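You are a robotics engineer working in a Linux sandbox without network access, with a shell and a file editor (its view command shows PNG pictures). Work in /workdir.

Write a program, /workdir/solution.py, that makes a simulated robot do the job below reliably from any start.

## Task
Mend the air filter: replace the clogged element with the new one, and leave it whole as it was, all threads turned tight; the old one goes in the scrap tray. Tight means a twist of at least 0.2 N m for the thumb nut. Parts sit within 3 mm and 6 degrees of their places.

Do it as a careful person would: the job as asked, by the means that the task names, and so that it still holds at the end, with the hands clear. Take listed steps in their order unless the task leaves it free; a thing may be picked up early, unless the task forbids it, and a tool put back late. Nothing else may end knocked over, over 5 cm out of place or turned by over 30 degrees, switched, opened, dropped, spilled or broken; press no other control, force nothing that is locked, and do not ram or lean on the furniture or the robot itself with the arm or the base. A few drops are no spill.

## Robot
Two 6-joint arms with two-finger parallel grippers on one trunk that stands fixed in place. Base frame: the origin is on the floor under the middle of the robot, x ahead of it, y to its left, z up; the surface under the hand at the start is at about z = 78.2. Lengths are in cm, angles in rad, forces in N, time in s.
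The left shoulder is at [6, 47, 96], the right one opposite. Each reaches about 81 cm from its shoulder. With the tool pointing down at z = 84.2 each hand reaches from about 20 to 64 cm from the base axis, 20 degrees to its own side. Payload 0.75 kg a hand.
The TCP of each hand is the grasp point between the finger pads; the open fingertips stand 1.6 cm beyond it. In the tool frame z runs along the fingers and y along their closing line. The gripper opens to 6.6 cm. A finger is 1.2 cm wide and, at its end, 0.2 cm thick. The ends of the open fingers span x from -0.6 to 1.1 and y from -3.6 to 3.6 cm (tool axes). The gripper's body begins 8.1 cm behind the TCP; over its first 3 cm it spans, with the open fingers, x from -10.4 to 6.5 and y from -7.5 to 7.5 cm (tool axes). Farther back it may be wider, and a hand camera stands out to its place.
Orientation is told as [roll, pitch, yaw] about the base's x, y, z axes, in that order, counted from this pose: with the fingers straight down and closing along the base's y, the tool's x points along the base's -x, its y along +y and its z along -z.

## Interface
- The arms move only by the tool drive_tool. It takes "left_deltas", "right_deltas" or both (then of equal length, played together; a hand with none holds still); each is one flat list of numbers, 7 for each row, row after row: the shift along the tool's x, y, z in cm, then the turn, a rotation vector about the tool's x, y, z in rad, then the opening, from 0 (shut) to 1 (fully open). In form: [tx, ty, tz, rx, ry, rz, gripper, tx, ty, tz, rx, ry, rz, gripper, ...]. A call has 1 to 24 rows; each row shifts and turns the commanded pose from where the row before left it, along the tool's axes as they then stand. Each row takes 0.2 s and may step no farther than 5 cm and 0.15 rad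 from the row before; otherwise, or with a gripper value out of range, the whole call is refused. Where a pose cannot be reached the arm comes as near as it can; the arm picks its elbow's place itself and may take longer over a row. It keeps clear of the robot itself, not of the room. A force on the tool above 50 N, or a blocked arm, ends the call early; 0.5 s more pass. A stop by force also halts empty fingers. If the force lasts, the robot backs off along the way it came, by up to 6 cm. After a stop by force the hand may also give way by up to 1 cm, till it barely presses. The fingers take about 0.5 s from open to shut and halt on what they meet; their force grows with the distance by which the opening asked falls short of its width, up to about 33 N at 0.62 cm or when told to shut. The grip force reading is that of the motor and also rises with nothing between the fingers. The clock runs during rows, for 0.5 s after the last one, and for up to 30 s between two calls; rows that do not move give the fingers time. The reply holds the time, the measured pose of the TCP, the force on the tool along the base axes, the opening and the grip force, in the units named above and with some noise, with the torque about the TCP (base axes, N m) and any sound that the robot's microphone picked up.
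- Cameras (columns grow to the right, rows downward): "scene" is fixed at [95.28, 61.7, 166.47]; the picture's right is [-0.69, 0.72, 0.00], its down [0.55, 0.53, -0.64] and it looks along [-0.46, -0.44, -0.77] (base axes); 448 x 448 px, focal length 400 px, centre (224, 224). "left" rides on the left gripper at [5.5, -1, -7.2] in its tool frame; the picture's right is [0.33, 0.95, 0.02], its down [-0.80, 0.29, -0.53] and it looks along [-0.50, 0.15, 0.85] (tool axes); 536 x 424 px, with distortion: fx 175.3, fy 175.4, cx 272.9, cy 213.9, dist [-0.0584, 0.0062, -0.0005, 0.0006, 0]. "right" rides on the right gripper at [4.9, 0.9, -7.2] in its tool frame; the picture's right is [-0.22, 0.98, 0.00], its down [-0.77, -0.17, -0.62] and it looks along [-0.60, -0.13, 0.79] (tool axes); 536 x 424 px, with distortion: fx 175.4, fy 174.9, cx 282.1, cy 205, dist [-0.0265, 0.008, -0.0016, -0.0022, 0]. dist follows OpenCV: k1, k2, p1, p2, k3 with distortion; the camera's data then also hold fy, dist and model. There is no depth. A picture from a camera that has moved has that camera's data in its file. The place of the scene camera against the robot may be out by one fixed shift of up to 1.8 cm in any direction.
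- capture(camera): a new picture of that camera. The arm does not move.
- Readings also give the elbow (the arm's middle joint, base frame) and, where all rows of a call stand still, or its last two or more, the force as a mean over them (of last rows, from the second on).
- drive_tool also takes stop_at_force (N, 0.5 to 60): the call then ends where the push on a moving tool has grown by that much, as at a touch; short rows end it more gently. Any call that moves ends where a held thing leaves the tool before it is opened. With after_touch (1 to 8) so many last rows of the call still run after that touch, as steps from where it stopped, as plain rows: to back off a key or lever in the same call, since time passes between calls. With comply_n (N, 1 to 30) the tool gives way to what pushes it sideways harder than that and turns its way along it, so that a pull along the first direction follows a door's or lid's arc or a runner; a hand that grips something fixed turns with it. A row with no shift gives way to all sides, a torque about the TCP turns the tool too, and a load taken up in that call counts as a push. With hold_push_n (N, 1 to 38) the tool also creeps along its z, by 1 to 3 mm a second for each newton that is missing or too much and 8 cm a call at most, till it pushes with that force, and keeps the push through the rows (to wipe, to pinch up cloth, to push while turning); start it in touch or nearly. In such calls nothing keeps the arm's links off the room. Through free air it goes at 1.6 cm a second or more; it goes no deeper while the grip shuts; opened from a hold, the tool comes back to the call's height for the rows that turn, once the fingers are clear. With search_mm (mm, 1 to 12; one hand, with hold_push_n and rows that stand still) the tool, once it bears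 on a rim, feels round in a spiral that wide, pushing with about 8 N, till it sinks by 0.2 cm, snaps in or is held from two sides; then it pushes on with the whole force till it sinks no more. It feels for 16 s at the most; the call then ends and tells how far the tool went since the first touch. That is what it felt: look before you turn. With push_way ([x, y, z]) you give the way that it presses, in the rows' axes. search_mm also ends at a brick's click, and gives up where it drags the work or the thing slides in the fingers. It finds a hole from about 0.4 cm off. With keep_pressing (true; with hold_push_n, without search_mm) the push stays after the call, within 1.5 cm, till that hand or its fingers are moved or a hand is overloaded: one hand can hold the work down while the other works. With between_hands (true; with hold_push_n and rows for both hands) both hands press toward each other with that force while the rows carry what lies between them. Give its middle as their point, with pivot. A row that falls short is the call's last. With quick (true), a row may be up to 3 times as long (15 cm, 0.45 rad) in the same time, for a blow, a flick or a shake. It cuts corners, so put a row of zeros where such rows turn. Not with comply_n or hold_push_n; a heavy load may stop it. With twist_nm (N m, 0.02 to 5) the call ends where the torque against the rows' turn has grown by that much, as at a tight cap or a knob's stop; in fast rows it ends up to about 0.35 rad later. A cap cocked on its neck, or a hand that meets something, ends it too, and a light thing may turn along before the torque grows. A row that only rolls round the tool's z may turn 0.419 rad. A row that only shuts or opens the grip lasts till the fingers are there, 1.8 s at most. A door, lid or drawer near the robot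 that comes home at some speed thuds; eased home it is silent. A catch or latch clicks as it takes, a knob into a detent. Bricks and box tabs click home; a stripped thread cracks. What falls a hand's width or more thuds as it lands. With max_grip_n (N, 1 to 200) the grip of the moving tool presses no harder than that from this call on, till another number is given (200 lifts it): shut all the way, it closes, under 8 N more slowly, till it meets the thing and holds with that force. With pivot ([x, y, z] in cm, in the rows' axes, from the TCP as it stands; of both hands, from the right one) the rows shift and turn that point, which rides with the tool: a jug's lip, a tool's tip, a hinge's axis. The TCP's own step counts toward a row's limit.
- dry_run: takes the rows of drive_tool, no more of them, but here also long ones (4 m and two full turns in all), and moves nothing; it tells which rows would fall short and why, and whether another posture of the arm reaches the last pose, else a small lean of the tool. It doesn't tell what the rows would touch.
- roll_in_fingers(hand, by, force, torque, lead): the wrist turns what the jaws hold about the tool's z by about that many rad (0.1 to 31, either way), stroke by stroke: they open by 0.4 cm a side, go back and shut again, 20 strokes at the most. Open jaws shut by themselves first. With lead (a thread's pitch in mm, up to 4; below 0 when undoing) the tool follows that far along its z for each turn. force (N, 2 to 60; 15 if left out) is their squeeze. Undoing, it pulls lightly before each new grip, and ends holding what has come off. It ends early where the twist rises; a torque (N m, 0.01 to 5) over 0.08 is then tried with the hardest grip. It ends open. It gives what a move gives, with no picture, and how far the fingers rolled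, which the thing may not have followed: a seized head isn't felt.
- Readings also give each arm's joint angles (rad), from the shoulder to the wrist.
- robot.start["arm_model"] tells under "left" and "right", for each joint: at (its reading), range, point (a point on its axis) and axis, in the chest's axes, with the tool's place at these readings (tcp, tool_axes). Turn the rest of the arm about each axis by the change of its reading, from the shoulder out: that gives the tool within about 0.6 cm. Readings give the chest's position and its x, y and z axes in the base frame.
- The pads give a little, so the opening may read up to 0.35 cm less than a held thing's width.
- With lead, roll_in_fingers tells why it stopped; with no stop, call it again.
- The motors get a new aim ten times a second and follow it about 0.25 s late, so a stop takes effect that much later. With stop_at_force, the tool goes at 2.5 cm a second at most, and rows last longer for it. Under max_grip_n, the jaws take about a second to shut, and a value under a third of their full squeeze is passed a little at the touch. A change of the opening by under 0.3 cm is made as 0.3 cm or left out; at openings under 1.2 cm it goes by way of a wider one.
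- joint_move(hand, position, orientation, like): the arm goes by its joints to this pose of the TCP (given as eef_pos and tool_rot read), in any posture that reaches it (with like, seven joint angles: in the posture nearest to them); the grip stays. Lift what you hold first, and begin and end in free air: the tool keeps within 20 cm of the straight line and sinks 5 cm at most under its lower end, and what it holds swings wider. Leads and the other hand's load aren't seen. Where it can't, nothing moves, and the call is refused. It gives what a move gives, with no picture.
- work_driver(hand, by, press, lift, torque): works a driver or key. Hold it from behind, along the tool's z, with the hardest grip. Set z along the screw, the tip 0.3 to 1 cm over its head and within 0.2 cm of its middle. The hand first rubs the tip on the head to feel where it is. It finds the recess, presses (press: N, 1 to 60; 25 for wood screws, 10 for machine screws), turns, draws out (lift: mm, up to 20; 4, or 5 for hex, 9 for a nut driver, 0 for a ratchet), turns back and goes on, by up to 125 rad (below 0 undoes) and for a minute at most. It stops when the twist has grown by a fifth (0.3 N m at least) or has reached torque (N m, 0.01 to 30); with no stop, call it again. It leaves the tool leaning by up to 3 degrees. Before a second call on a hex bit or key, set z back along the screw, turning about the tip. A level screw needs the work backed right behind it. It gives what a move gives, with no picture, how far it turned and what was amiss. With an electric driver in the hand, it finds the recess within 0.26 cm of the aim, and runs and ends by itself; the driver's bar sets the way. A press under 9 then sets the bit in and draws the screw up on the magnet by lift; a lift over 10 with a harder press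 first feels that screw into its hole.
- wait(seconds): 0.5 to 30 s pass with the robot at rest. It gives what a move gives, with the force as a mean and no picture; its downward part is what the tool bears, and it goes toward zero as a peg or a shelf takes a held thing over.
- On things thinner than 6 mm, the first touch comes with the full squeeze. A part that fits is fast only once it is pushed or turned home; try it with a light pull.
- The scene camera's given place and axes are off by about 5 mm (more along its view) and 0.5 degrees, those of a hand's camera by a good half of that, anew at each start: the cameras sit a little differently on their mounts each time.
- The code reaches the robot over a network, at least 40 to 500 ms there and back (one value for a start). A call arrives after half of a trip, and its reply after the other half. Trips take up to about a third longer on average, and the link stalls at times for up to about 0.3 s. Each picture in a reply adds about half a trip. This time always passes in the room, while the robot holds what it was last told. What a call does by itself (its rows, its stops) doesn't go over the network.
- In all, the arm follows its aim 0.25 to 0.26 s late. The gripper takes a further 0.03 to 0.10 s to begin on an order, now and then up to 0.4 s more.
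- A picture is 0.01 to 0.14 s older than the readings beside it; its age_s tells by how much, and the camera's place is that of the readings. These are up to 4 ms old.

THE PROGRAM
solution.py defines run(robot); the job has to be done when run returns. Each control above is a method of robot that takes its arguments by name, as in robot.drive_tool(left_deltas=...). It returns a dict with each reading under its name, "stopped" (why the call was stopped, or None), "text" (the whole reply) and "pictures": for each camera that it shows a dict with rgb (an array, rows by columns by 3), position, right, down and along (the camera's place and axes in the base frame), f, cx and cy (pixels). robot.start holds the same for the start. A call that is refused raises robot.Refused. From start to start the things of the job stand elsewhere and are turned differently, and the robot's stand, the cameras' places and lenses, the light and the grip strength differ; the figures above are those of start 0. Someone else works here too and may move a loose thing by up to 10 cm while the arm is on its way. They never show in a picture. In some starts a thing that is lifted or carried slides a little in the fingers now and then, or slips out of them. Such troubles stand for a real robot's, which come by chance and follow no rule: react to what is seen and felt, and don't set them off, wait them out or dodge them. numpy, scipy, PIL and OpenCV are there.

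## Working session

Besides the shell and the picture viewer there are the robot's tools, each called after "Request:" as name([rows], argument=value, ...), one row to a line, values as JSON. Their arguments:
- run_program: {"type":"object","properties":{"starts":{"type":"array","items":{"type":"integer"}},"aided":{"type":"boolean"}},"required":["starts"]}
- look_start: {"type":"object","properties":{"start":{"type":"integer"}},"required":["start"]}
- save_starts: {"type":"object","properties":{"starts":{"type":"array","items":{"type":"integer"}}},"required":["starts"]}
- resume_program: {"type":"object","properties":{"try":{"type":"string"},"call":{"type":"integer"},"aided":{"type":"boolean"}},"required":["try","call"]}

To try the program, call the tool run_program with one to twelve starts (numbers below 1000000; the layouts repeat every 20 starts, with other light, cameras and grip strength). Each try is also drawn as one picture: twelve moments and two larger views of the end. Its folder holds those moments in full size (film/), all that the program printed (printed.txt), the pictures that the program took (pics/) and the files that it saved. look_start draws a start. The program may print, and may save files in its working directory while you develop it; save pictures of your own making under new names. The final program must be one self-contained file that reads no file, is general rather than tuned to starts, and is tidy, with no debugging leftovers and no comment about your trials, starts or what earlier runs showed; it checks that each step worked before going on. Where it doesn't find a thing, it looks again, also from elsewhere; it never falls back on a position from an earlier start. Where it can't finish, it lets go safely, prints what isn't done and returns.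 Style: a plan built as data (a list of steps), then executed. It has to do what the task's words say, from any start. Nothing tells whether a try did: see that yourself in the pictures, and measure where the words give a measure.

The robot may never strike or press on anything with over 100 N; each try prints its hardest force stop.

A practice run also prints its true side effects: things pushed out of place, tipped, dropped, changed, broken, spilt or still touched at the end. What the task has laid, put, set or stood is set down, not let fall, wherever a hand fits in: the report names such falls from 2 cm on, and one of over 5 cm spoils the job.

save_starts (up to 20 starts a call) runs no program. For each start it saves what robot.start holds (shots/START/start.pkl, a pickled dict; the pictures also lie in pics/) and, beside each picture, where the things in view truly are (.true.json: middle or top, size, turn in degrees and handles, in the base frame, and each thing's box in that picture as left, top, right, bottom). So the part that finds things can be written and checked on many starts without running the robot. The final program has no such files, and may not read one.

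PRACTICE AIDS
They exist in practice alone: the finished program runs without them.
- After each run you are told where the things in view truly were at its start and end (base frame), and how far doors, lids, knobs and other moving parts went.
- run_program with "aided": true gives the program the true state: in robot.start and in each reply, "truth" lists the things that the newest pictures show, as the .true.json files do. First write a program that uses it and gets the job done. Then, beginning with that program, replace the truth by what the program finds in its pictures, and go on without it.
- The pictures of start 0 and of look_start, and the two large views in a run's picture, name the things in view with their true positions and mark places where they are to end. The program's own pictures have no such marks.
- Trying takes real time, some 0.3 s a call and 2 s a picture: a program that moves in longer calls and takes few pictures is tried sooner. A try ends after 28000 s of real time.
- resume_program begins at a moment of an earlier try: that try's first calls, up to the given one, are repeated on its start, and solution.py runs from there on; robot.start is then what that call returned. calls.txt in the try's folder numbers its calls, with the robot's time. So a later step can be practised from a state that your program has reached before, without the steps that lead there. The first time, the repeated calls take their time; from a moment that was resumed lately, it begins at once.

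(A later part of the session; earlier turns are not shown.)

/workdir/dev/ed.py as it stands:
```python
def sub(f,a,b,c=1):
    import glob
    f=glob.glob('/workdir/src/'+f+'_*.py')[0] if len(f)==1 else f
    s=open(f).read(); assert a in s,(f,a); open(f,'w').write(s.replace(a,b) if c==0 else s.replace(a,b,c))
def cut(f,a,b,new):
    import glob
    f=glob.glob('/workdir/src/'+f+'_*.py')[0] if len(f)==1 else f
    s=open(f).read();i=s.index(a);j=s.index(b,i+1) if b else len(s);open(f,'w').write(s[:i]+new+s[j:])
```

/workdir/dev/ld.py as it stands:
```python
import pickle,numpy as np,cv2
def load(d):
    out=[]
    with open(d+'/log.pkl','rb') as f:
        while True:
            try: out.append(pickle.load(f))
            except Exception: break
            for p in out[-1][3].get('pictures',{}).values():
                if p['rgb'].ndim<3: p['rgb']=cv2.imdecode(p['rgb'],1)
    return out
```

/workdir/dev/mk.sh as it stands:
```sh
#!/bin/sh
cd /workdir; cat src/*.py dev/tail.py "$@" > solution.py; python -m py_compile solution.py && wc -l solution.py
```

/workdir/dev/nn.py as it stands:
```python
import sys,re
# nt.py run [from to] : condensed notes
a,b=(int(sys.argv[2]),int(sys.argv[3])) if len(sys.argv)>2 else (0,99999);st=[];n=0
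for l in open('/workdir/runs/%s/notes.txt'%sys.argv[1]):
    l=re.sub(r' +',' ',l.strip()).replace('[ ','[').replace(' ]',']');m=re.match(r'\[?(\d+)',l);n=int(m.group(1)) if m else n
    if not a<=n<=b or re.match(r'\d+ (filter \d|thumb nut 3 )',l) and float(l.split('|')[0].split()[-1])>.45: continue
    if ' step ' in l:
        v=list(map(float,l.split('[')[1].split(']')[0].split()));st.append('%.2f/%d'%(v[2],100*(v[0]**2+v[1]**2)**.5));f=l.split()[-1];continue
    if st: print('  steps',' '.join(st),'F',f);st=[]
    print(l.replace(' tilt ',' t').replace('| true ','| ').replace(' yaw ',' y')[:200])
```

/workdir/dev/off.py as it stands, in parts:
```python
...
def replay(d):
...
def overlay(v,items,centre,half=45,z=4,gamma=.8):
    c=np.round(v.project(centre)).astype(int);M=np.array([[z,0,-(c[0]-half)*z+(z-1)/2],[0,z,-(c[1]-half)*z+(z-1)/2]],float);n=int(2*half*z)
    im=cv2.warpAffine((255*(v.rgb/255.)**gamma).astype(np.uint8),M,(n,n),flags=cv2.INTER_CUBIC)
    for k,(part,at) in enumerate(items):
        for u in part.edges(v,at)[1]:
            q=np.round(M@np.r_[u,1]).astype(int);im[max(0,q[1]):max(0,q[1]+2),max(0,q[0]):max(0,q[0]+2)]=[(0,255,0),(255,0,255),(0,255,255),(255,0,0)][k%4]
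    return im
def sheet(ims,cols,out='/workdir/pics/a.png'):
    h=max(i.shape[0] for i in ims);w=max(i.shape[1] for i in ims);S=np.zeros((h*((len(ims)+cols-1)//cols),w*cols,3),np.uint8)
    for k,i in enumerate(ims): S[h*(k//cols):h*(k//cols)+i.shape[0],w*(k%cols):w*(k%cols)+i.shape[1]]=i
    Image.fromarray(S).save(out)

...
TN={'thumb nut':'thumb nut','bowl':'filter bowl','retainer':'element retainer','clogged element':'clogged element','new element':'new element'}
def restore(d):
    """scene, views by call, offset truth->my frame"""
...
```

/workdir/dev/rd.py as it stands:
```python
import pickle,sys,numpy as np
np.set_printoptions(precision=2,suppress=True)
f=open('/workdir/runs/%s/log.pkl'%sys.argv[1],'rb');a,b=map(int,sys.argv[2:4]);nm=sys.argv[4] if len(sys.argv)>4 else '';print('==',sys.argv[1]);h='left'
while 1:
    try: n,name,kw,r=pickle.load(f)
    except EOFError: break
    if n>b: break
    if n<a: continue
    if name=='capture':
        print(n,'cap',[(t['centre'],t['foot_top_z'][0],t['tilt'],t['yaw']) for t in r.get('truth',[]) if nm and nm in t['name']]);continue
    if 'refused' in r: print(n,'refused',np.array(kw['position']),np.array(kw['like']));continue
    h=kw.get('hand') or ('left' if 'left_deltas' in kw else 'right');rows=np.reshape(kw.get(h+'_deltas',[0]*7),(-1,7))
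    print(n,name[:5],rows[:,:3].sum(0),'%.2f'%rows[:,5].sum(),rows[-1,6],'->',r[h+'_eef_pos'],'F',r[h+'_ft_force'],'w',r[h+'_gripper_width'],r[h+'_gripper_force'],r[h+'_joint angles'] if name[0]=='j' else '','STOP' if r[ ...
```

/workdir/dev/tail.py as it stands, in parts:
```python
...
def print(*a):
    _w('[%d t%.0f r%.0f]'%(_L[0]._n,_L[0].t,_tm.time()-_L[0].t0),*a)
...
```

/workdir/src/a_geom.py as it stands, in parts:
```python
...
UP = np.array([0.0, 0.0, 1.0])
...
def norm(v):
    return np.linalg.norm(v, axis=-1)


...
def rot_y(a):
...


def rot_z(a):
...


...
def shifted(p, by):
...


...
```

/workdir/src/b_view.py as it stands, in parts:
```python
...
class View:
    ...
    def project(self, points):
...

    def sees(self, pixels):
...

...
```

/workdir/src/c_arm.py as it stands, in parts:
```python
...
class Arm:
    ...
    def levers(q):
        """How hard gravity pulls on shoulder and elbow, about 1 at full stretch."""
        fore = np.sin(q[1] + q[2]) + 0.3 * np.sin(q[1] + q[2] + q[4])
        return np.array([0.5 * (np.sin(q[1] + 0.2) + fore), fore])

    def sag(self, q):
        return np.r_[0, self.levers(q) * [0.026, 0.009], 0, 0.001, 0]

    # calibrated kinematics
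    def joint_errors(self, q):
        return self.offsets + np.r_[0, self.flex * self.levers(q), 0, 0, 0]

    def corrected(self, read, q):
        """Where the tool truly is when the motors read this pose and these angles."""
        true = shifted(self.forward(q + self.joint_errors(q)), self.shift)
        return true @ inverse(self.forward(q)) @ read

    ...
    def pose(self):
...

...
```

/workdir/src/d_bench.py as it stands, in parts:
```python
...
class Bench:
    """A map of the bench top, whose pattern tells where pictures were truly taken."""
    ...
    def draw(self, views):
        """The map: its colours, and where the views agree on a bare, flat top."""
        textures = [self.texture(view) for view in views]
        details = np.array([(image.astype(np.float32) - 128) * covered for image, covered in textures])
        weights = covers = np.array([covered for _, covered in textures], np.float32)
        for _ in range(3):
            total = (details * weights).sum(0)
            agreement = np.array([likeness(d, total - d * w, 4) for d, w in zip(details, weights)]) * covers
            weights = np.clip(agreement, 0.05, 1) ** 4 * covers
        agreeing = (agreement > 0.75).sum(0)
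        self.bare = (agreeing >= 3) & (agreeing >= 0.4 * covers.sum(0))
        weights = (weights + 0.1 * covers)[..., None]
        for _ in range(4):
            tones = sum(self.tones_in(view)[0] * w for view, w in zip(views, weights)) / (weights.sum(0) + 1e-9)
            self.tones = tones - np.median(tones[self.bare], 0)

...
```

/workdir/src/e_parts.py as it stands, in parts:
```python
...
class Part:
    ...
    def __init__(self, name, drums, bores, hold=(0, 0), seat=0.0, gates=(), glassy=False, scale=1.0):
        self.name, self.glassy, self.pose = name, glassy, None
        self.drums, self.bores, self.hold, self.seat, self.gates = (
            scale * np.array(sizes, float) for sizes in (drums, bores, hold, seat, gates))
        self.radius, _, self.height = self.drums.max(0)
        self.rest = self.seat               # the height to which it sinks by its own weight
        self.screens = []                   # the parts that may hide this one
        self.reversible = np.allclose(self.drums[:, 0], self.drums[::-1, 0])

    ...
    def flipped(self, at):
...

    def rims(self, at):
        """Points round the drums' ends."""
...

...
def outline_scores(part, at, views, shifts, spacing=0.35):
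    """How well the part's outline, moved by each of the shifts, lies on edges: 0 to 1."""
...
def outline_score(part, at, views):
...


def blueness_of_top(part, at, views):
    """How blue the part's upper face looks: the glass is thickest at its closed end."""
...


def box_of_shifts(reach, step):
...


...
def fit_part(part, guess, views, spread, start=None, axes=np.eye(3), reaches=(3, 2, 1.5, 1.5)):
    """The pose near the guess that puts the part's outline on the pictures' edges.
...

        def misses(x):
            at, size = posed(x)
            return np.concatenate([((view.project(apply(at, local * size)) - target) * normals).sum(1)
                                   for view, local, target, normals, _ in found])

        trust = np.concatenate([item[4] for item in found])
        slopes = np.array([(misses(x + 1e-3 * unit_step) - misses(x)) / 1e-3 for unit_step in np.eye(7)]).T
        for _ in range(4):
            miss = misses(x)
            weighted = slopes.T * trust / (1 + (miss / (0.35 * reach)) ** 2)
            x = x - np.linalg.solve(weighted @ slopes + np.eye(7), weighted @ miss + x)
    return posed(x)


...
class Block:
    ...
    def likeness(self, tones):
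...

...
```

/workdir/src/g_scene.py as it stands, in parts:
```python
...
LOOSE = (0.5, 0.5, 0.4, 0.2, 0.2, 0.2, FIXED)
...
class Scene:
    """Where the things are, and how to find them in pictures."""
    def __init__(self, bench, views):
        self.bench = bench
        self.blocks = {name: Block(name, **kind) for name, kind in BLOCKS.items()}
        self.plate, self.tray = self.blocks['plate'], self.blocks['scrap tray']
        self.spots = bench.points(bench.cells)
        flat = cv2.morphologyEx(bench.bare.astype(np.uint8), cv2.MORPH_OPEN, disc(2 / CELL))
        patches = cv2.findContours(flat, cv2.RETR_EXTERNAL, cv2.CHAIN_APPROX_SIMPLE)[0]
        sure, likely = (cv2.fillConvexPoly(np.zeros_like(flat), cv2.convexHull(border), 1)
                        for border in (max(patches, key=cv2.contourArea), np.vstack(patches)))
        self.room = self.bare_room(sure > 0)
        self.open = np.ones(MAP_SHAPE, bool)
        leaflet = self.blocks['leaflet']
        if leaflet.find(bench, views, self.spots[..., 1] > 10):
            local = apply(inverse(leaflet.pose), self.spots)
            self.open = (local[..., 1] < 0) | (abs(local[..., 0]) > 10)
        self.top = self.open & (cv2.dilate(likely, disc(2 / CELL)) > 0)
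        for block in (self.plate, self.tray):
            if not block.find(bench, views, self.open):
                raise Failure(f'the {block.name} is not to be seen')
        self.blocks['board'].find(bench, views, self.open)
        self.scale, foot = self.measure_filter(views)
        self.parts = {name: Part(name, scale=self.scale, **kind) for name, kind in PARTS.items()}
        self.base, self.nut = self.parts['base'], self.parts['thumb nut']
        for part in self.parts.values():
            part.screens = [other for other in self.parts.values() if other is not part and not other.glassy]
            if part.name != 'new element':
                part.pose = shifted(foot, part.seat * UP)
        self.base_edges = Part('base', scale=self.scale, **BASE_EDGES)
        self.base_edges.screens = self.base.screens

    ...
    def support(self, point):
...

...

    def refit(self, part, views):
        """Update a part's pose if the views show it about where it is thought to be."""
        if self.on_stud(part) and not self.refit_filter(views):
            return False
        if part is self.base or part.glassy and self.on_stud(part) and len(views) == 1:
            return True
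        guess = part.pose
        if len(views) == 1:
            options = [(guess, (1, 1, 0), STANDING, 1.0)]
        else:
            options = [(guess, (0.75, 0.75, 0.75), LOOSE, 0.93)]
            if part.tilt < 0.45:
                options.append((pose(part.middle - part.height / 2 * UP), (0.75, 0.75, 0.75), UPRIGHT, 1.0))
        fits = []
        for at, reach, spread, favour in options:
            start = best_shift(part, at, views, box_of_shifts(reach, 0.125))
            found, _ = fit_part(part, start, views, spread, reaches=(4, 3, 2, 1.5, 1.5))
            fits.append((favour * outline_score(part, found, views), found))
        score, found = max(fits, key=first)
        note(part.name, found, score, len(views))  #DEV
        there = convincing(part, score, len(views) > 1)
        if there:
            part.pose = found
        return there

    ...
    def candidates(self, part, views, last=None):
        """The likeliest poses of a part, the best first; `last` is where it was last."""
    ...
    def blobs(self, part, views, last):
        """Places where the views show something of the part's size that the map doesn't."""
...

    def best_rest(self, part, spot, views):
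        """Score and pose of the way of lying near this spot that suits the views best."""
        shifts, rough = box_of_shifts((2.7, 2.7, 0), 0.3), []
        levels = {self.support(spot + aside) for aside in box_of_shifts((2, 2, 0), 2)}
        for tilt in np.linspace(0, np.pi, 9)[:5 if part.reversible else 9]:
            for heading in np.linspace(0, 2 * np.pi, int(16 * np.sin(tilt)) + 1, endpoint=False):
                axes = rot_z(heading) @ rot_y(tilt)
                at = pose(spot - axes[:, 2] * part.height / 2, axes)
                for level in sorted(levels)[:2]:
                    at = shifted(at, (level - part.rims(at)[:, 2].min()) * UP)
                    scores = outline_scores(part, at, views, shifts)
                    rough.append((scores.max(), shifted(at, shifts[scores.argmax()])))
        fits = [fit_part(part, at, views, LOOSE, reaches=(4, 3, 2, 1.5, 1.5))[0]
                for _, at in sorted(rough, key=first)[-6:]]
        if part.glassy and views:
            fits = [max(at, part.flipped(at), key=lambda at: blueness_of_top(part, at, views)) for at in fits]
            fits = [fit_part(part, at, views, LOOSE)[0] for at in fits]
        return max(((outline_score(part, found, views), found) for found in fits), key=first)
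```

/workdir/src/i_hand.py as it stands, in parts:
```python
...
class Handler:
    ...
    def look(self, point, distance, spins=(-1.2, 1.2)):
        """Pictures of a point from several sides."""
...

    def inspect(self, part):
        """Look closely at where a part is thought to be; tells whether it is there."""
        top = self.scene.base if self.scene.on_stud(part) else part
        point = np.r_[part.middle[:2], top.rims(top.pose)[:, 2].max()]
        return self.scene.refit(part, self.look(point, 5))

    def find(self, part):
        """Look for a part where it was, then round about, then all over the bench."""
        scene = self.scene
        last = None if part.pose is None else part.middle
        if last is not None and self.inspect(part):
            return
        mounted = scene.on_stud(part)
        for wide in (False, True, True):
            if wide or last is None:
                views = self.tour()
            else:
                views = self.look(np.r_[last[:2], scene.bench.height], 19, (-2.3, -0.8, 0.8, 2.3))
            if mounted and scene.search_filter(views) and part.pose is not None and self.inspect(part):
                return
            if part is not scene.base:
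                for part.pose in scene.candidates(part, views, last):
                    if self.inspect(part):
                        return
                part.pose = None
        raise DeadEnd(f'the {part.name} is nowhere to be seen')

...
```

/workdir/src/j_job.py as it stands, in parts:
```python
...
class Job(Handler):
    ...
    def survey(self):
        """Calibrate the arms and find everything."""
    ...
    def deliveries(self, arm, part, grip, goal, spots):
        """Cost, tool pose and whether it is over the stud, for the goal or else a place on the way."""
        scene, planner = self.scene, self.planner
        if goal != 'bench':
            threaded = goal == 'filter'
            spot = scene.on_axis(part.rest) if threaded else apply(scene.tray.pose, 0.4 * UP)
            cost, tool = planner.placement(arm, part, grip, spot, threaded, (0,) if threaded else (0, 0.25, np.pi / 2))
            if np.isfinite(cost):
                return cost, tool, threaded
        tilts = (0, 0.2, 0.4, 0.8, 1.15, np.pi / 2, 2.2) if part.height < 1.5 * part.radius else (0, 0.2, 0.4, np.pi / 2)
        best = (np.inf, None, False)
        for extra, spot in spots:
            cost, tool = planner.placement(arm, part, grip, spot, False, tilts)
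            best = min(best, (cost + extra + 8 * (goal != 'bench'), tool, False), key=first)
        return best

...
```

```bash
cd /workdir && cat > dev/t58.py <<'E'
import sys;sys.path.insert(0,'dev')
from off import *
sc,V,off=restore('runs/027_start58')
for k,p in sc.final.items():
    if k in sc.parts: sc.parts[k].pose=p
nut=sc.nut;nut.pose=None
vs=[v for c,v in V.items() if 482<c<=500];print([v.call for v in vs],off,sc.bench.height,sc.scale)
t=vs[-1].truth['thumb nut'];print(t)
c=np.array(t['centre'])+off
best=[]
for h in np.arange(0,6.28,.1):
    ax=rot_z(h)@rot_y(np.pi/2);at=pose(c-ax[:,2]*nut.height/2,ax);sh=box_of_shifts((.6,.6,.4),.1);s=outline_scores(nut,at,vs[:4],sh);best.append((s.max(),h,shifted(at,sh[s.argmax()])))
print(np.round([b[0] for b in best],2))
s,h,at=max(best,key=first);at=fit_part(nut,at,vs[:4],LOOSE)[0];print(h,at[:3,3],at[:3,2],outline_score(nut,at,vs[:4]),outline_score(nut,at,vs[4:]),nut.rims(at)[:,2].min(),sc.support(c))
sheet([overlay(v,[],c,22,5) for v in vs]+[overlay(v,[(nut,at)],c,22,5) for v in vs],6)
pickle.dump((sc.bench.height,sc.scale,c),open('/tmp/x.pkl','wb'))
E
timeout 500 python dev/t58.py
```

```text
[485, 488, 491, 494, 497, 500] [ 0.17 -0.01 -0.24] 78.52780692358827 0.9364811486095357
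{'name': 'thumb nut', 'centre': [31.0, -4.9, 80.2], 'size': [2.8, 2.8, 1.4], 'yaw': 176.0, 'tilt': 90, 'foot_top_z': [78.6, 81.7]}
[0.09 0.09 0.09 0.09 0.08 0.08 0.08 0.1  0.12 0.13 0.15 0.2  0.19 0.19 0.28 0.36 0.27 0.17 0.16 0.17 0.14 0.11 0.09 0.1  0.09 0.09 0.1  0.13 0.16 0.18 0.18 0.09 0.09 0.06 0.09 0.11 0.11 0.11 0.09
 0.09 0.12 0.13 0.13 0.14 0.22 0.33 0.45 0.44 0.32 0.21 0.17 0.15 0.16 0.17 0.12 0.1  0.13 0.15 0.16 0.17 0.17 0.17 0.16]
4.6000000000000005 [31.2  -4.15 79.88] [-0.07 -1.   -0.01] 0.4742247911811569 0.4640966080814488 78.49257021477578 78.52780692358827
```

View /workdir/pics/a.png

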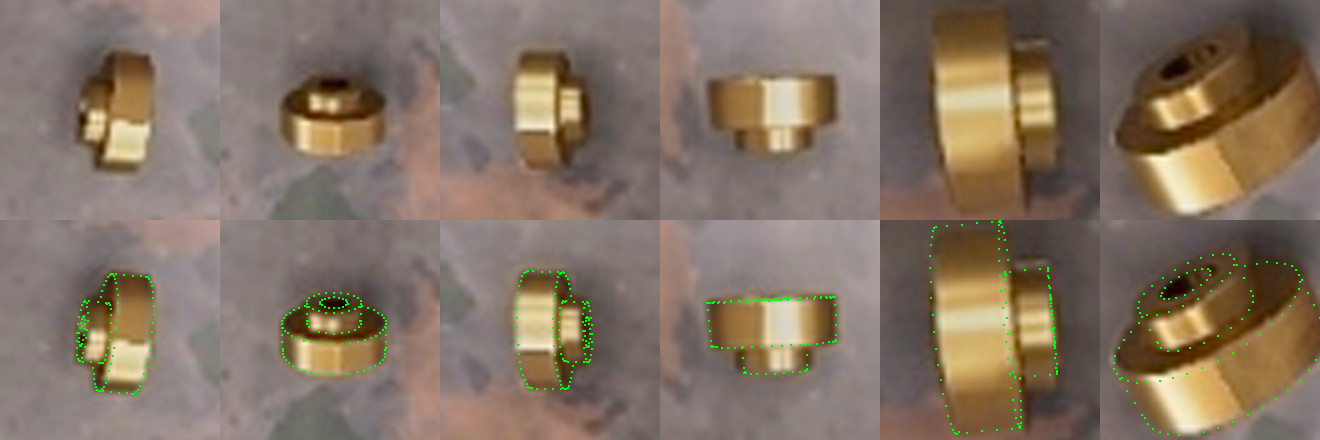

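```bash
cd /workdir/dev && python - <<'E'
from ed import *
sub('g','int(16 * np.sin(tilt)) + 1','int(32 * np.sin(tilt)) + 1')
sub('g','sorted(rough, key=first)[-6:]','sorted(rough, key=first)[-10:]')
E
cd ..; cat > dev/t58.py <<'E'
import sys;sys.path.insert(0,'dev')
from off import *
sc,V,off=restore('runs/027_start58')
for k,p in sc.final.items():
    if k in sc.parts: sc.parts[k].pose=p
nut=sc.nut;nut.pose=None
for a,b in((482,494),(500,560),(566,626)):
    vs=[v for c,v in V.items() if a<c<=b];t=time.time();nut.pose=None
    c=sc.candidates(nut,vs,np.array([31,-.6,79]));print(len(vs),time.time()-t,c[0][:3,2]);nut.pose=c[0]
    print(sc.refit(nut,[V[497],V[500]]))
E
timeout 500 python dev/t58.py
```

```text
    thumb nut search 4 [31.17 -4.92 78.08] tilt 15 0.27
    thumb nut search 4 [26.27 -8.09 79.01] tilt 62 0.14
    thumb nut search 4 [22.75  4.06 78.94] tilt 105 0.14
    thumb nut search 4 [22.69  4.06 78.76] tilt 102 0.20
    thumb nut search 4 [22.75  0.22 78.68] tilt 103 0.21
    thumb nut search 4 [25.58  5.96 78.77] tilt 75 0.16
    thumb nut search 3 [23.   -4.89 79.04] tilt 102 0.16
    thumb nut search 3 [44.67 -0.05 79.91] tilt 68 0.20
4 16.1611385345459 [-0.02 -0.25  0.97]
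    thumb nut 2 [31.26 -5.12 78.88] tilt 0 0.30
False
    thumb nut search 6 [31.14 -5.49 78.18] tilt 21 0.31
    thumb nut search 6 [22.6  10.57 79.5 ] tilt 99 0.25
    thumb nut search 6 [23.13 -7.47 79.63] tilt 99 0.19
    thumb nut search 6 [25.74 -0.34 79.04] tilt 79 0.22
    thumb nut search 6 [23.14 -7.46 79.71] tilt 99 0.21
    thumb nut search 6 [ 33.38 -19.12  79.89] tilt 70 0.32
    thumb nut search 6 [47.92 20.56 80.23] tilt 62 0.22
    thumb nut search 6 [ 36.74 -16.24  79.  ] tilt 52 0.25
18 29.47057604789734 [ 0.84 -0.41  0.34]
    thumb nut 2 [ 32.63 -19.87  79.14] tilt 70 0.00
False
    thumb nut search 6 [31.22 -4.17 79.91] tilt 90 0.38
17 4.621082544326782 [-0.03 -1.   -0.01]
    thumb nut 2 [31.27 -4.13 79.82] tilt 89 0.51
True
```

```bash
cd /workdir && python dev/nn.py 027_start77 385 600 | cut -c1-140 | grep -v 'regrip' | head -70; python dev/rd.py 027_start77 432 443 retainer | cut -c1-170
```

```text
389 new element 2 [43. -4.79 82.64] t0 0.65 | [43.1, -5.3] z0 82.5 t0 y-179.0
[389 t690 r793] fit the retainer
389 pick right [35.42 -15.1 81.04] t9 0.76
394 retainer 1 [35.9 -15.6 78.61] t0 0.05 | [34.6, -10.1] z0 78.5 t0 y-17.0
[394 t700 r800] the retainer is not where it was
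410 retainer 2 [35.8 -14.27 78.06] t0 0.05 | [34.6, -10.1] z0 78.5 t0 y-17.0
422 retainer search 4 [34.67 -9.49 79.18] t173 0.47 | [34.6, -10.1] z0 78.5 t0 y-17.0
428 retainer 2 [34.61 -9.52 79.05] t178 0.66 | [34.6, -10.1] z0 78.5 t0 y-17.0
428 pick right [34.03 -9.5 80.47] t37 26.29
433 retainer 1 [34.51 -9.44 79.05] t178 0.53 | [34.6, -10.1] z0 78.5 t0 y-17.0
[442 t780 r856] the right arm stopped: it does not get to the height
458 retainer 2 [35.11 -10.24 79.15] t176 0.62 | [35.1, -10.8] z0 78.5 t0 y-16.0
458 pick right [34.56 -10.23 80.45] t39 26.20
461 retainer 1 [34.91 -10.13 79.15] t176 0.52 | [35.1, -10.8] z0 78.5 t0 y-16.0
[471 t830 r894] the right arm stopped: it does not get to the height
487 retainer 2 [35.88 -10.6 79.13] t177 0.66 | [35.9, -11.2] z0 78.5 t0 y-16.0
487 pick right [35.32 -10.57 80.47] t39 26.45
490 retainer 1 [35.72 -10.51 79.13] t177 0.53 | [35.9, -11.2] z0 78.5 t0 y-16.0
[500 t881 r930] the right arm stopped: it does not get to the height
516 retainer 2 [36.4 -10.91 80.17] t171 0.24 | [36.4, -12.2] z0 77.4 t126 y7.0
528 retainer search 4 [36.42 -10.93 80.51] t125 0.44 | [36.4, -12.2] z0 77.4 t126 y7.0
534 retainer 2 [36.4 -10.95 80.48] t126 0.60 | [36.4, -12.2] z0 77.4 t126 y7.0
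534 pick right [36.3 -12.7 80.57] t36 16.84
539 retainer 1 [36.4 -11.21 80.48] t126 0.54 | [36.4, -12.2] z0 77.4 t126 y7.0
545 retainer 1 [36.35 -11.21 80.47] t126 0.44 | [36.4, -12.0] z0 77.4 t126 y6.0
547 retainer held [36.44 -10.82 84.57] t131 0.60 | [36.4, -12.0] z0 81.6 t129 y6.0
547 put [35. -15. 82.4] t30 14.89
549 retainer held [35.86 -15.27 83.73] t64 0.56 | [35.2, -15.4] z0 81.6 t64 y-126.0
  steps 0.88/0 0.62/0 0.34/0 -0.00/0 -0.24/0 F 4.00
555 down [35.61 -15.67 80.16] t66 -0.24
564 retainer 2 [35.88 -15.87 79.38] t71 0.22 | [35.9, -16.5] z0 78.5 t0 y-135.0
576 retainer search 4 [35.95 -15.85 78.68] t2 0.49 | [35.9, -16.5] z0 78.5 t0 y-135.0
582 retainer 2 [35.91 -15.9 78.63] t0 0.80 | [35.9, -16.5] z0 78.5 t0 y-135.0
582 pick right [35.82 -15.77 81.07] t9 0.46
587 retainer 1 [35.89 -15.87 78.63] t0 0.78 | [35.9, -16.5] z0 78.5 t0 y-135.0
593 retainer 1 [35.77 -15.88 78.63] t0 0.68 | [35.8, -16.5] z0 78.5 t0 y-134.0
595 retainer held [35.87 -15.9 82.82] t0 0.59 | [35.9, -16.5] z0 82.7 t0 y-134.0
595 put [42.81 -4.82 90.07] t9 0.55
599 retainer held [43.04 -4.39 92.49] t1 0.62 | [42.8, -5.1] z0 92.6 t1 y-34.0
== 027_start77
432 drive [0. 0. 0.] 0.00 0.506 -> [32.9, -7.77, 84.66] F [0.4, 1.0, 0.5] w 3.31 0.0  
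433 cap [([34.6, -10.1, 79.3], 78.5, 0, -17.0)]
434 drive [ 2.21 -0.02  2.46] -0.00 0.506 -> [32.9, -7.7, 81.53] F [0.9, 2.0, 1.7] w 3.31 0.1  
435 drive [0.36 0.   0.41] 0.00 0.506 -> [32.82, -7.57, 81.2] F [-0.2, -0.5, 5.1] w 3.31 0.1  
436 drive [ 0.21 -0.01  0.23] 0.00 0.506 -> [32.87, -7.48, 81.19] F [-0.5, 1.8, 7.7] w 3.31 0.1  
437 drive [0.2  0.   0.23] -0.00 0.506 -> [32.97, -7.41, 81.13] F [-2.1, -1.1, 11.4] w 3.31 0.5  
438 drive [0.16 0.01 0.19] 0.00 0.506 -> [33.0, -7.36, 81.12] F [-2.4, -2.1, 14.6] w 3.34 0.6  
439 drive [0.15 0.02 0.19] 0.00 0.506 -> [33.02, -7.31, 81.12] F [-3.5, -5.0, 17.6] w 3.34 1.3  
440 drive [0.15 0.03 0.18] 0.00 0.506 -> [33.07, -7.25, 81.13] F [-5.3, -6.5, 20.9] w 3.34 1.2  
441 drive [0.14 0.04 0.19] 0.00 0.506 -> [33.15, -7.17, 81.13] F [-4.2, -7.5, 22.5] w 3.34 1.3  
442 drive [0.14 0.04 0.19] 0.00 0.506 -> [33.2, -7.09, 81.11] F [-5.0, -7.5, 24.3] w 3.34 0.8  
443 drive [-2.16  0.67 -1.57] 0.01 0.506 -> [33.27, -7.06, 81.19] F [0.7, 1.2, 1.3] w 3.31 0.4  
```

```bash
cd /workdir && cat > dev/t58b.py <<'E'
import sys;sys.path.insert(0,'dev')
from off import *
sc,V,off=restore('runs/027_start58')
for k,p in sc.final.items():
    if k in sc.parts: sc.parts[k].pose=p
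part=sc.nut;part.pose=None
for a,b in((482,494),(500,560)):
    vs=[v for c,v in V.items() if a<c<=b];spot=next(sc.blobs(part,vs,np.array([31,-.6,79])))
    views=sorted((view for view in vs if view.sees(view.project(spot[None]))[0]),key=lambda view: norm(view.eye - spot))[:6]
    print(spot,[(v.call,round(norm(v.eye-spot))) for v in views],{sc.support(spot + aside) for aside in box_of_shifts((2, 2, 0), 2)})
    shifts, rough = box_of_shifts((2.7, 2.7, 0), 0.3), []
    for tilt in np.linspace(0, np.pi, 9):
        for heading in np.linspace(0, 2 * np.pi, int(32 * np.sin(tilt)) + 1, endpoint=False):
            axes = rot_z(heading) @ rot_y(tilt);at = pose(spot - axes[:, 2] * part.height / 2, axes)
            at = shifted(at, (sc.bench.height - part.rims(at)[:, 2].min()) * UP);scores = outline_scores(part, at, views, shifts)
            rough.append((scores.max(), shifted(at, shifts[scores.argmax()]),tilt,heading))
    rough.sort(key=first,reverse=True)
    for s,at,t,h in rough[:8]+[r for r in rough if abs(r[2]-1.57)<.01 and abs(r[3]-4.6)<.2]:
        f=fit_part(part, at, views, LOOSE, reaches=(4, 3, 2, 1.5, 1.5))[0];g=fit_part(part, at, views, LOOSE, reaches=(2,1.5, 1.5))[0]
        print('%.2f t%.0f h%.2f'%(s,np.degrees(t),h),at[:3,3],'fine %.2f'%outline_scores(part,at,views,box_of_shifts((.3,.3,.2),.1)).max(),'fit %.2f %.2f'%(outline_score(part,f,views),outline_score(part,g,views)))
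E
timeout 500 python dev/t58b.py
```

```text
[31.38 -4.75 79.73] [(494, 25), (485, 26), (491, 26), (488, 27)] {np.float64(78.52780692358827)}
0.34 t22 h4.83 [31.04 -4.48 78.8 ] fine 0.37 fit 0.37 0.37
0.34 t158 h0.97 [30.92 -5.27 80.35] fine 0.35 fit 0.33 0.34
0.34 t22 h4.35 [31.17 -4.8  78.8 ] fine 0.35 fit 0.30 0.32
0.34 t45 h1.64 [31.11 -5.55 79.1 ] fine 0.35 fit 0.35 0.35
0.34 t22 h5.32 [30.92 -4.83 78.8 ] fine 0.35 fit 0.32 0.35
0.34 t45 h4.64 [31.11 -4.55 79.1 ] fine 0.35 fit 0.33 0.35
0.33 t158 h1.45 [31.04 -5.32 80.35] fine 0.33 fit 0.32 0.33
0.33 t0 h0.00 [31.07 -5.05 78.53] fine 0.34 fit 0.41 0.38
0.29 t90 h4.57 [31.17 -4.05 79.9 ] fine 0.43 fit 0.47 0.47
0.29 t90 h4.76 [31.04 -4.05 79.9 ] fine 0.37 fit 0.47 0.47
[31.25 -5.   79.73] [(519, 27), (553, 28), (550, 29), (522, 29), (556, 29), (559, 31)] {np.float64(78.52780692358827)}
0.40 t22 h4.35 [31.35 -4.75 78.8 ] fine 0.42 fit 0.38 0.42
0.40 t22 h5.32 [30.8  -4.78 78.8 ] fine 0.40 fit 0.40 0.42
0.39 t0 h0.00 [31.25 -5.   78.53] fine 0.44 fit 0.41 0.41
0.39 t22 h2.42 [31.45 -5.18 78.8 ] fine 0.40 fit 0.41 0.41
0.38 t22 h1.93 [31.35 -5.25 78.8 ] fine 0.42 fit 0.39 0.43
0.38 t22 h3.87 [31.45 -4.82 78.8 ] fine 0.38 fit 0.40 0.42
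0.38 t22 h1.45 [30.92 -5.27 78.8 ] fine 0.43 fit 0.41 0.40
0.38 t158 h5.80 [30.71 -4.88 80.35] fine 0.42 fit 0.39 0.39
0.27 t90 h4.76 [31.22 -4.3  79.9 ] fine 0.34 fit 0.41 0.40
0.27 t90 h4.57 [31.35 -4.3  79.9 ] fine 0.36 fit 0.41 0.39
```

```bash
cd /workdir/dev && python - <<'E'
from ed import *
cut('g','    def best_rest(',None,'''    def best_rest(self, part, spot, views, reach=2.7):
        """Score and pose of the way of lying near this spot that suits the views best."""
        shifts, fits = box_of_shifts((reach, reach, 0), reach / 9), []
        levels = {self.support(spot + aside) for aside in box_of_shifts((2, 2, 0), 2)}
        for tilt in np.linspace(0, np.pi, 9)[:5 if part.reversible else 9]:
            rough = []
            for heading in np.linspace(0, 2 * np.pi, int(28 * np.sin(tilt)) + 1, endpoint=False):
                axes = rot_z(heading) @ rot_y(tilt)
                at = pose(spot - axes[:, 2] * part.height / 2, axes)
                for level in sorted(levels)[:2]:
                    at = shifted(at, (level - part.rims(at)[:, 2].min()) * UP)
                    scores = outline_scores(part, at, views, shifts)
                    rough.append((scores.max(), shifted(at, shifts[scores.argmax()])))
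            fits += [fit_part(part, at, views, LOOSE, reaches=(4, 3, 2, 1.5, 1.5))[0]
                     for _, at in sorted(rough, key=first)[-2:]]
        if part.glassy and views:
            fits = [max(at, part.flipped(at), key=lambda at: blueness_of_top(part, at, views)) for at in fits]
            fits = [fit_part(part, at, views, LOOSE)[0] for at in fits]
        return max(((self.rating(part, found, views), found) for found in fits), key=first)
''')
sub('g','''    def refit(self, part, views):
        """Update a part's pose if the views show it about where it is thought to be."""''','''    def rating(self, part, at, views):
        """The outline's score, less for a pose that reaches into the bench."""
        sunk = self.bench.height - part.rims(at)[:, 2].min()
        return outline_score(part, at, views) - 0.6 * max(0, sunk - 0.4)

    def refit(self, part, views, any_way_up=False):
        """Update a part's pose if the views show it about where it is thought to be."""''')
sub('g','''        fits = []
        for at, reach, spread, favour in options:''','''        if any_way_up:
            options.append((self.best_rest(part, part.middle, views, 1.35)[1], (0, 0, 0), LOOSE, 0.9))
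        fits = []
        for at, reach, spread, favour in options:''')
sub('g','favour * outline_score(part, found, views)','favour * self.rating(part, found, views)')
sub('i','def inspect(self, part):','def inspect(self, part, any_way_up=False):')
sub('i','self.scene.refit(part, self.look(point, 5))','self.scene.refit(part, self.look(point, 5), any_way_up)')
sub('i','''                    if self.inspect(part):
                        return
                part.pose''','''                    if self.inspect(part, part.squat):
                        return
                part.pose''')
sub('e','''        self.reversible = ''','''        self.squat = self.height < 1.5 * self.radius
        self.reversible = ''')
sub('j','if part.height < 1.5 * part.radius else','if part.squat else')
E
cd ..; cat > dev/t58.py <<'E'
import sys;sys.path.insert(0,'dev')
from off import *
for run,name,cases in (('027_start58','thumb nut',((482,494,500),(500,560,566))),('027_start77','retainer',((410,422,428),(516,528,534),(564,576,582)))):
    sc,V,off=restore('runs/'+run)
    for k,p in sc.final.items():
        if k in sc.parts and (name=='thumb nut' or 'element' in k or k=='base'): sc.parts[k].pose=p
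    nut=sc.parts[name]
    for a,b,e in cases:
        vs=[v for c,v in V.items() if a<c<=b];t=time.time();nut.pose=None;T=vs[-1].truth[TN[name]];print('true',T['centre'],T['tilt'])
        c=sc.candidates(nut,vs,np.array(T['centre'])+[0,4,0]);print(len(vs),time.time()-t);nut.pose=c[0]
        print(sc.refit(nut,[v for c,v in V.items() if b<c<=e],True),time.time()-t)
        nut.pose=pose(nut.middle+[.5,.4,-1.2]) if nut.tilt>.3 else nut.flipped(nut.pose);print(sc.refit(nut,[v for c,v in V.items() if b<c<=e],True))
        nut.pose=shifted(nut.pose,[0,-4,0]);print(sc.refit(nut,[v for c,v in V.items() if b<c<=e],True))
E
timeout 570 python dev/t58.py
```

```text
true [31.0, -4.9, 80.2] 90
    thumb nut search 4 [31.2  -4.15 79.88] tilt 91 0.32
    thumb nut search 4 [26.24 -7.91 80.03] tilt 75 0.16
    thumb nut search 4 [19.38  5.05 80.05] tilt 125 0.13
    thumb nut search 4 [24.05  2.58 80.38] tilt 104 0.12
    thumb nut search 4 [24.29 -4.1  80.36] tilt 107 0.17
    thumb nut search 4 [19.42  9.36 80.03] tilt 119 0.10
    thumb nut search 3 [20.63 -7.54 79.59] tilt 66 0.11
    thumb nut search 3 [45.12  0.05 79.58] tilt 67 0.19
4 13.849857807159424
    thumb nut 2 [31.27 -4.13 79.82] tilt 89 0.51
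True 14.831111669540405
    thumb nut 2 [31.27 -4.13 79.82] tilt 89 0.50
True
    thumb nut 2 [29.37 -8.2  79.77] tilt 74 0.16
False
true [31.0, -4.9, 80.2] 90
    thumb nut search 6 [30.9  -4.97 80.45] tilt 164 0.32
    thumb nut search 6 [22.6  10.57 79.5 ] tilt 99 0.16
    thumb nut search 6 [23.2  -8.63 79.88] tilt 99 0.15
    thumb nut search 6 [24.46  1.31 79.77] tilt 102 0.15
    thumb nut search 6 [ 23.28 -10.93  79.8 ] tilt 99 0.14
    thumb nut search 6 [ 33.38 -18.98  80.04] tilt 71 0.32
    thumb nut search 6 [42.84 15.59 78.77] tilt 25 0.20
    thumb nut search 6 [ 36.64 -16.23  79.02] tilt 52 0.25
18 24.67890214920044
    thumb nut 1 [31.33 -4.39 79.82] tilt 83 0.45
True 25.1768696308136
    thumb nut 1 [31.33 -4.39 79.84] tilt 83 0.45
True
    thumb nut 1 [30.83 -8.51 79.23] tilt 22 0.24
False
true [34.6, -10.1, 79.3] 0
    retainer search 4 [34.67 -9.51 78.59] tilt 1 0.44
4 2.290580987930298
    retainer 2 [34.62 -9.52 78.57] tilt 0 0.72
True 3.447413206100464
    retainer 2 [34.63 -9.51 78.58] tilt 1 0.65
True
    retainer 2 [ 33.86 -12.37  80.82] tilt 114 0.11
False
true [36.4, -12.2, 79.9] 126
    retainer search 4 [ 36.42 -10.93  80.5 ] tilt 125 0.41
4 2.309206962585449
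    retainer 2 [ 36.39 -10.94  80.48] tilt 126 0.58
True 3.400696039199829
    retainer 2 [ 36.41 -11.12  80.35] tilt 134 0.45
True
    retainer 2 [ 35.73 -13.81  80.65] tilt 90 0.11
False
true [35.9, -16.5, 79.3] 0
    retainer search 4 [ 35.96 -15.85  78.76] tilt 2 0.46
4 2.228177785873413
    retainer 2 [ 35.92 -15.9   78.63] tilt 0 0.78
True 3.33835506439209
    retainer 2 [ 35.93 -15.9   78.64] tilt 0 0.70
True
    retainer 2 [ 36.24 -21.05  81.14] tilt 88 0.20
False
```

```bash
cd /workdir/dev && python - <<'E'
from ed import *
cut('d',"        details = np.array([(image","        for _ in range(4):\n            tones =",'''        details = [(image ^ 128).view(np.int8) * (covered > 0) for image, covered in textures]
        covers = [covered for _, covered in textures]
        weights = np.array(covers, np.float32)
        for _ in range(3):
            total, agreeing = sum(detail * weight for detail, weight in zip(details, weights)), 0
            for detail, weight, covered in zip(details, weights, covers):
                agreement = likeness(detail.astype(np.float32), total - detail * weight, 4) * covered
                weight[:] = np.clip(agreement, 0.05, 1) ** 4 * covered
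                agreeing += agreement > 0.75
        self.bare = (agreeing >= 3) & (agreeing >= 0.4 * sum(covers))
        for weight, covered in zip(weights, covers):
            weight += 0.1 * covered
        weights = weights[..., None]
''')
E
cd ..; cat > dev/t71.py <<'E'
import sys;sys.path.insert(0,'dev')
from off import *
import resource,faulthandler;faulthandler.enable()
mem=lambda:resource.getrusage(resource.RUSAGE_SELF).ru_maxrss//1024
for cls,n in((Bench,'adjust'),(Bench,'calibrate'),(Bench,'draw'),(Scene,'bare_room'),(Scene,'measure_filter')):
    def w(f,n=n):
        def g(*a,**k):
            m=mem();r=f(*a,**k);print(n,m,mem());return r
        return g
    setattr(cls,n,w(getattr(cls,n)))
arms,views,T=replay('runs/'+sys.argv[1]);views=views[:18];print(len(views),mem())
t=time.time();b=Bench();b.survey(views,arms);print('survey',time.time()-t,mem(),np.median(b.errors),b.bare.sum(),b.tones.dtype)
sc=Scene(b,views);print('scene',time.time()-t,mem())
sp=sc.parts['new element'];print(sc.candidates(sp,views)[0][:3,3],time.time()-t,mem())
E
python dev/t71.py 027_start71
```

```text
18 169
adjust 281 281
adjust 281 281
calibrate 281 281
draw 281 357
survey 10.42058253288269 357 1.1700821018320284 195670 float32
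bare_room 357 357
measure_filter 357 357
scene 16.71802854537964 357
    new element search 6 [21.44  9.96 79.36] tilt 95 0.17
    new element search 6 [42.26 15.93 78.07] tilt 1 0.56
[42.26 15.93 78.07] 24.47090768814087 357
```

```bash
cd /workdir/dev && python - <<'E'
from ed import *
sub('d',"(image ^ 128).view(np.int8) * (covered > 0)","(image.astype(np.int16) - 128) * covered")
E
cd ..; python dev/t71.py 027_start71 | sed -n '6p;$p'; dev/mk.sh
```

```text
survey 10.142517805099487 364 1.1700821018320284 195670 float32
[42.26 15.93 78.07] 24.040323734283447 364
1913 solution.py
```

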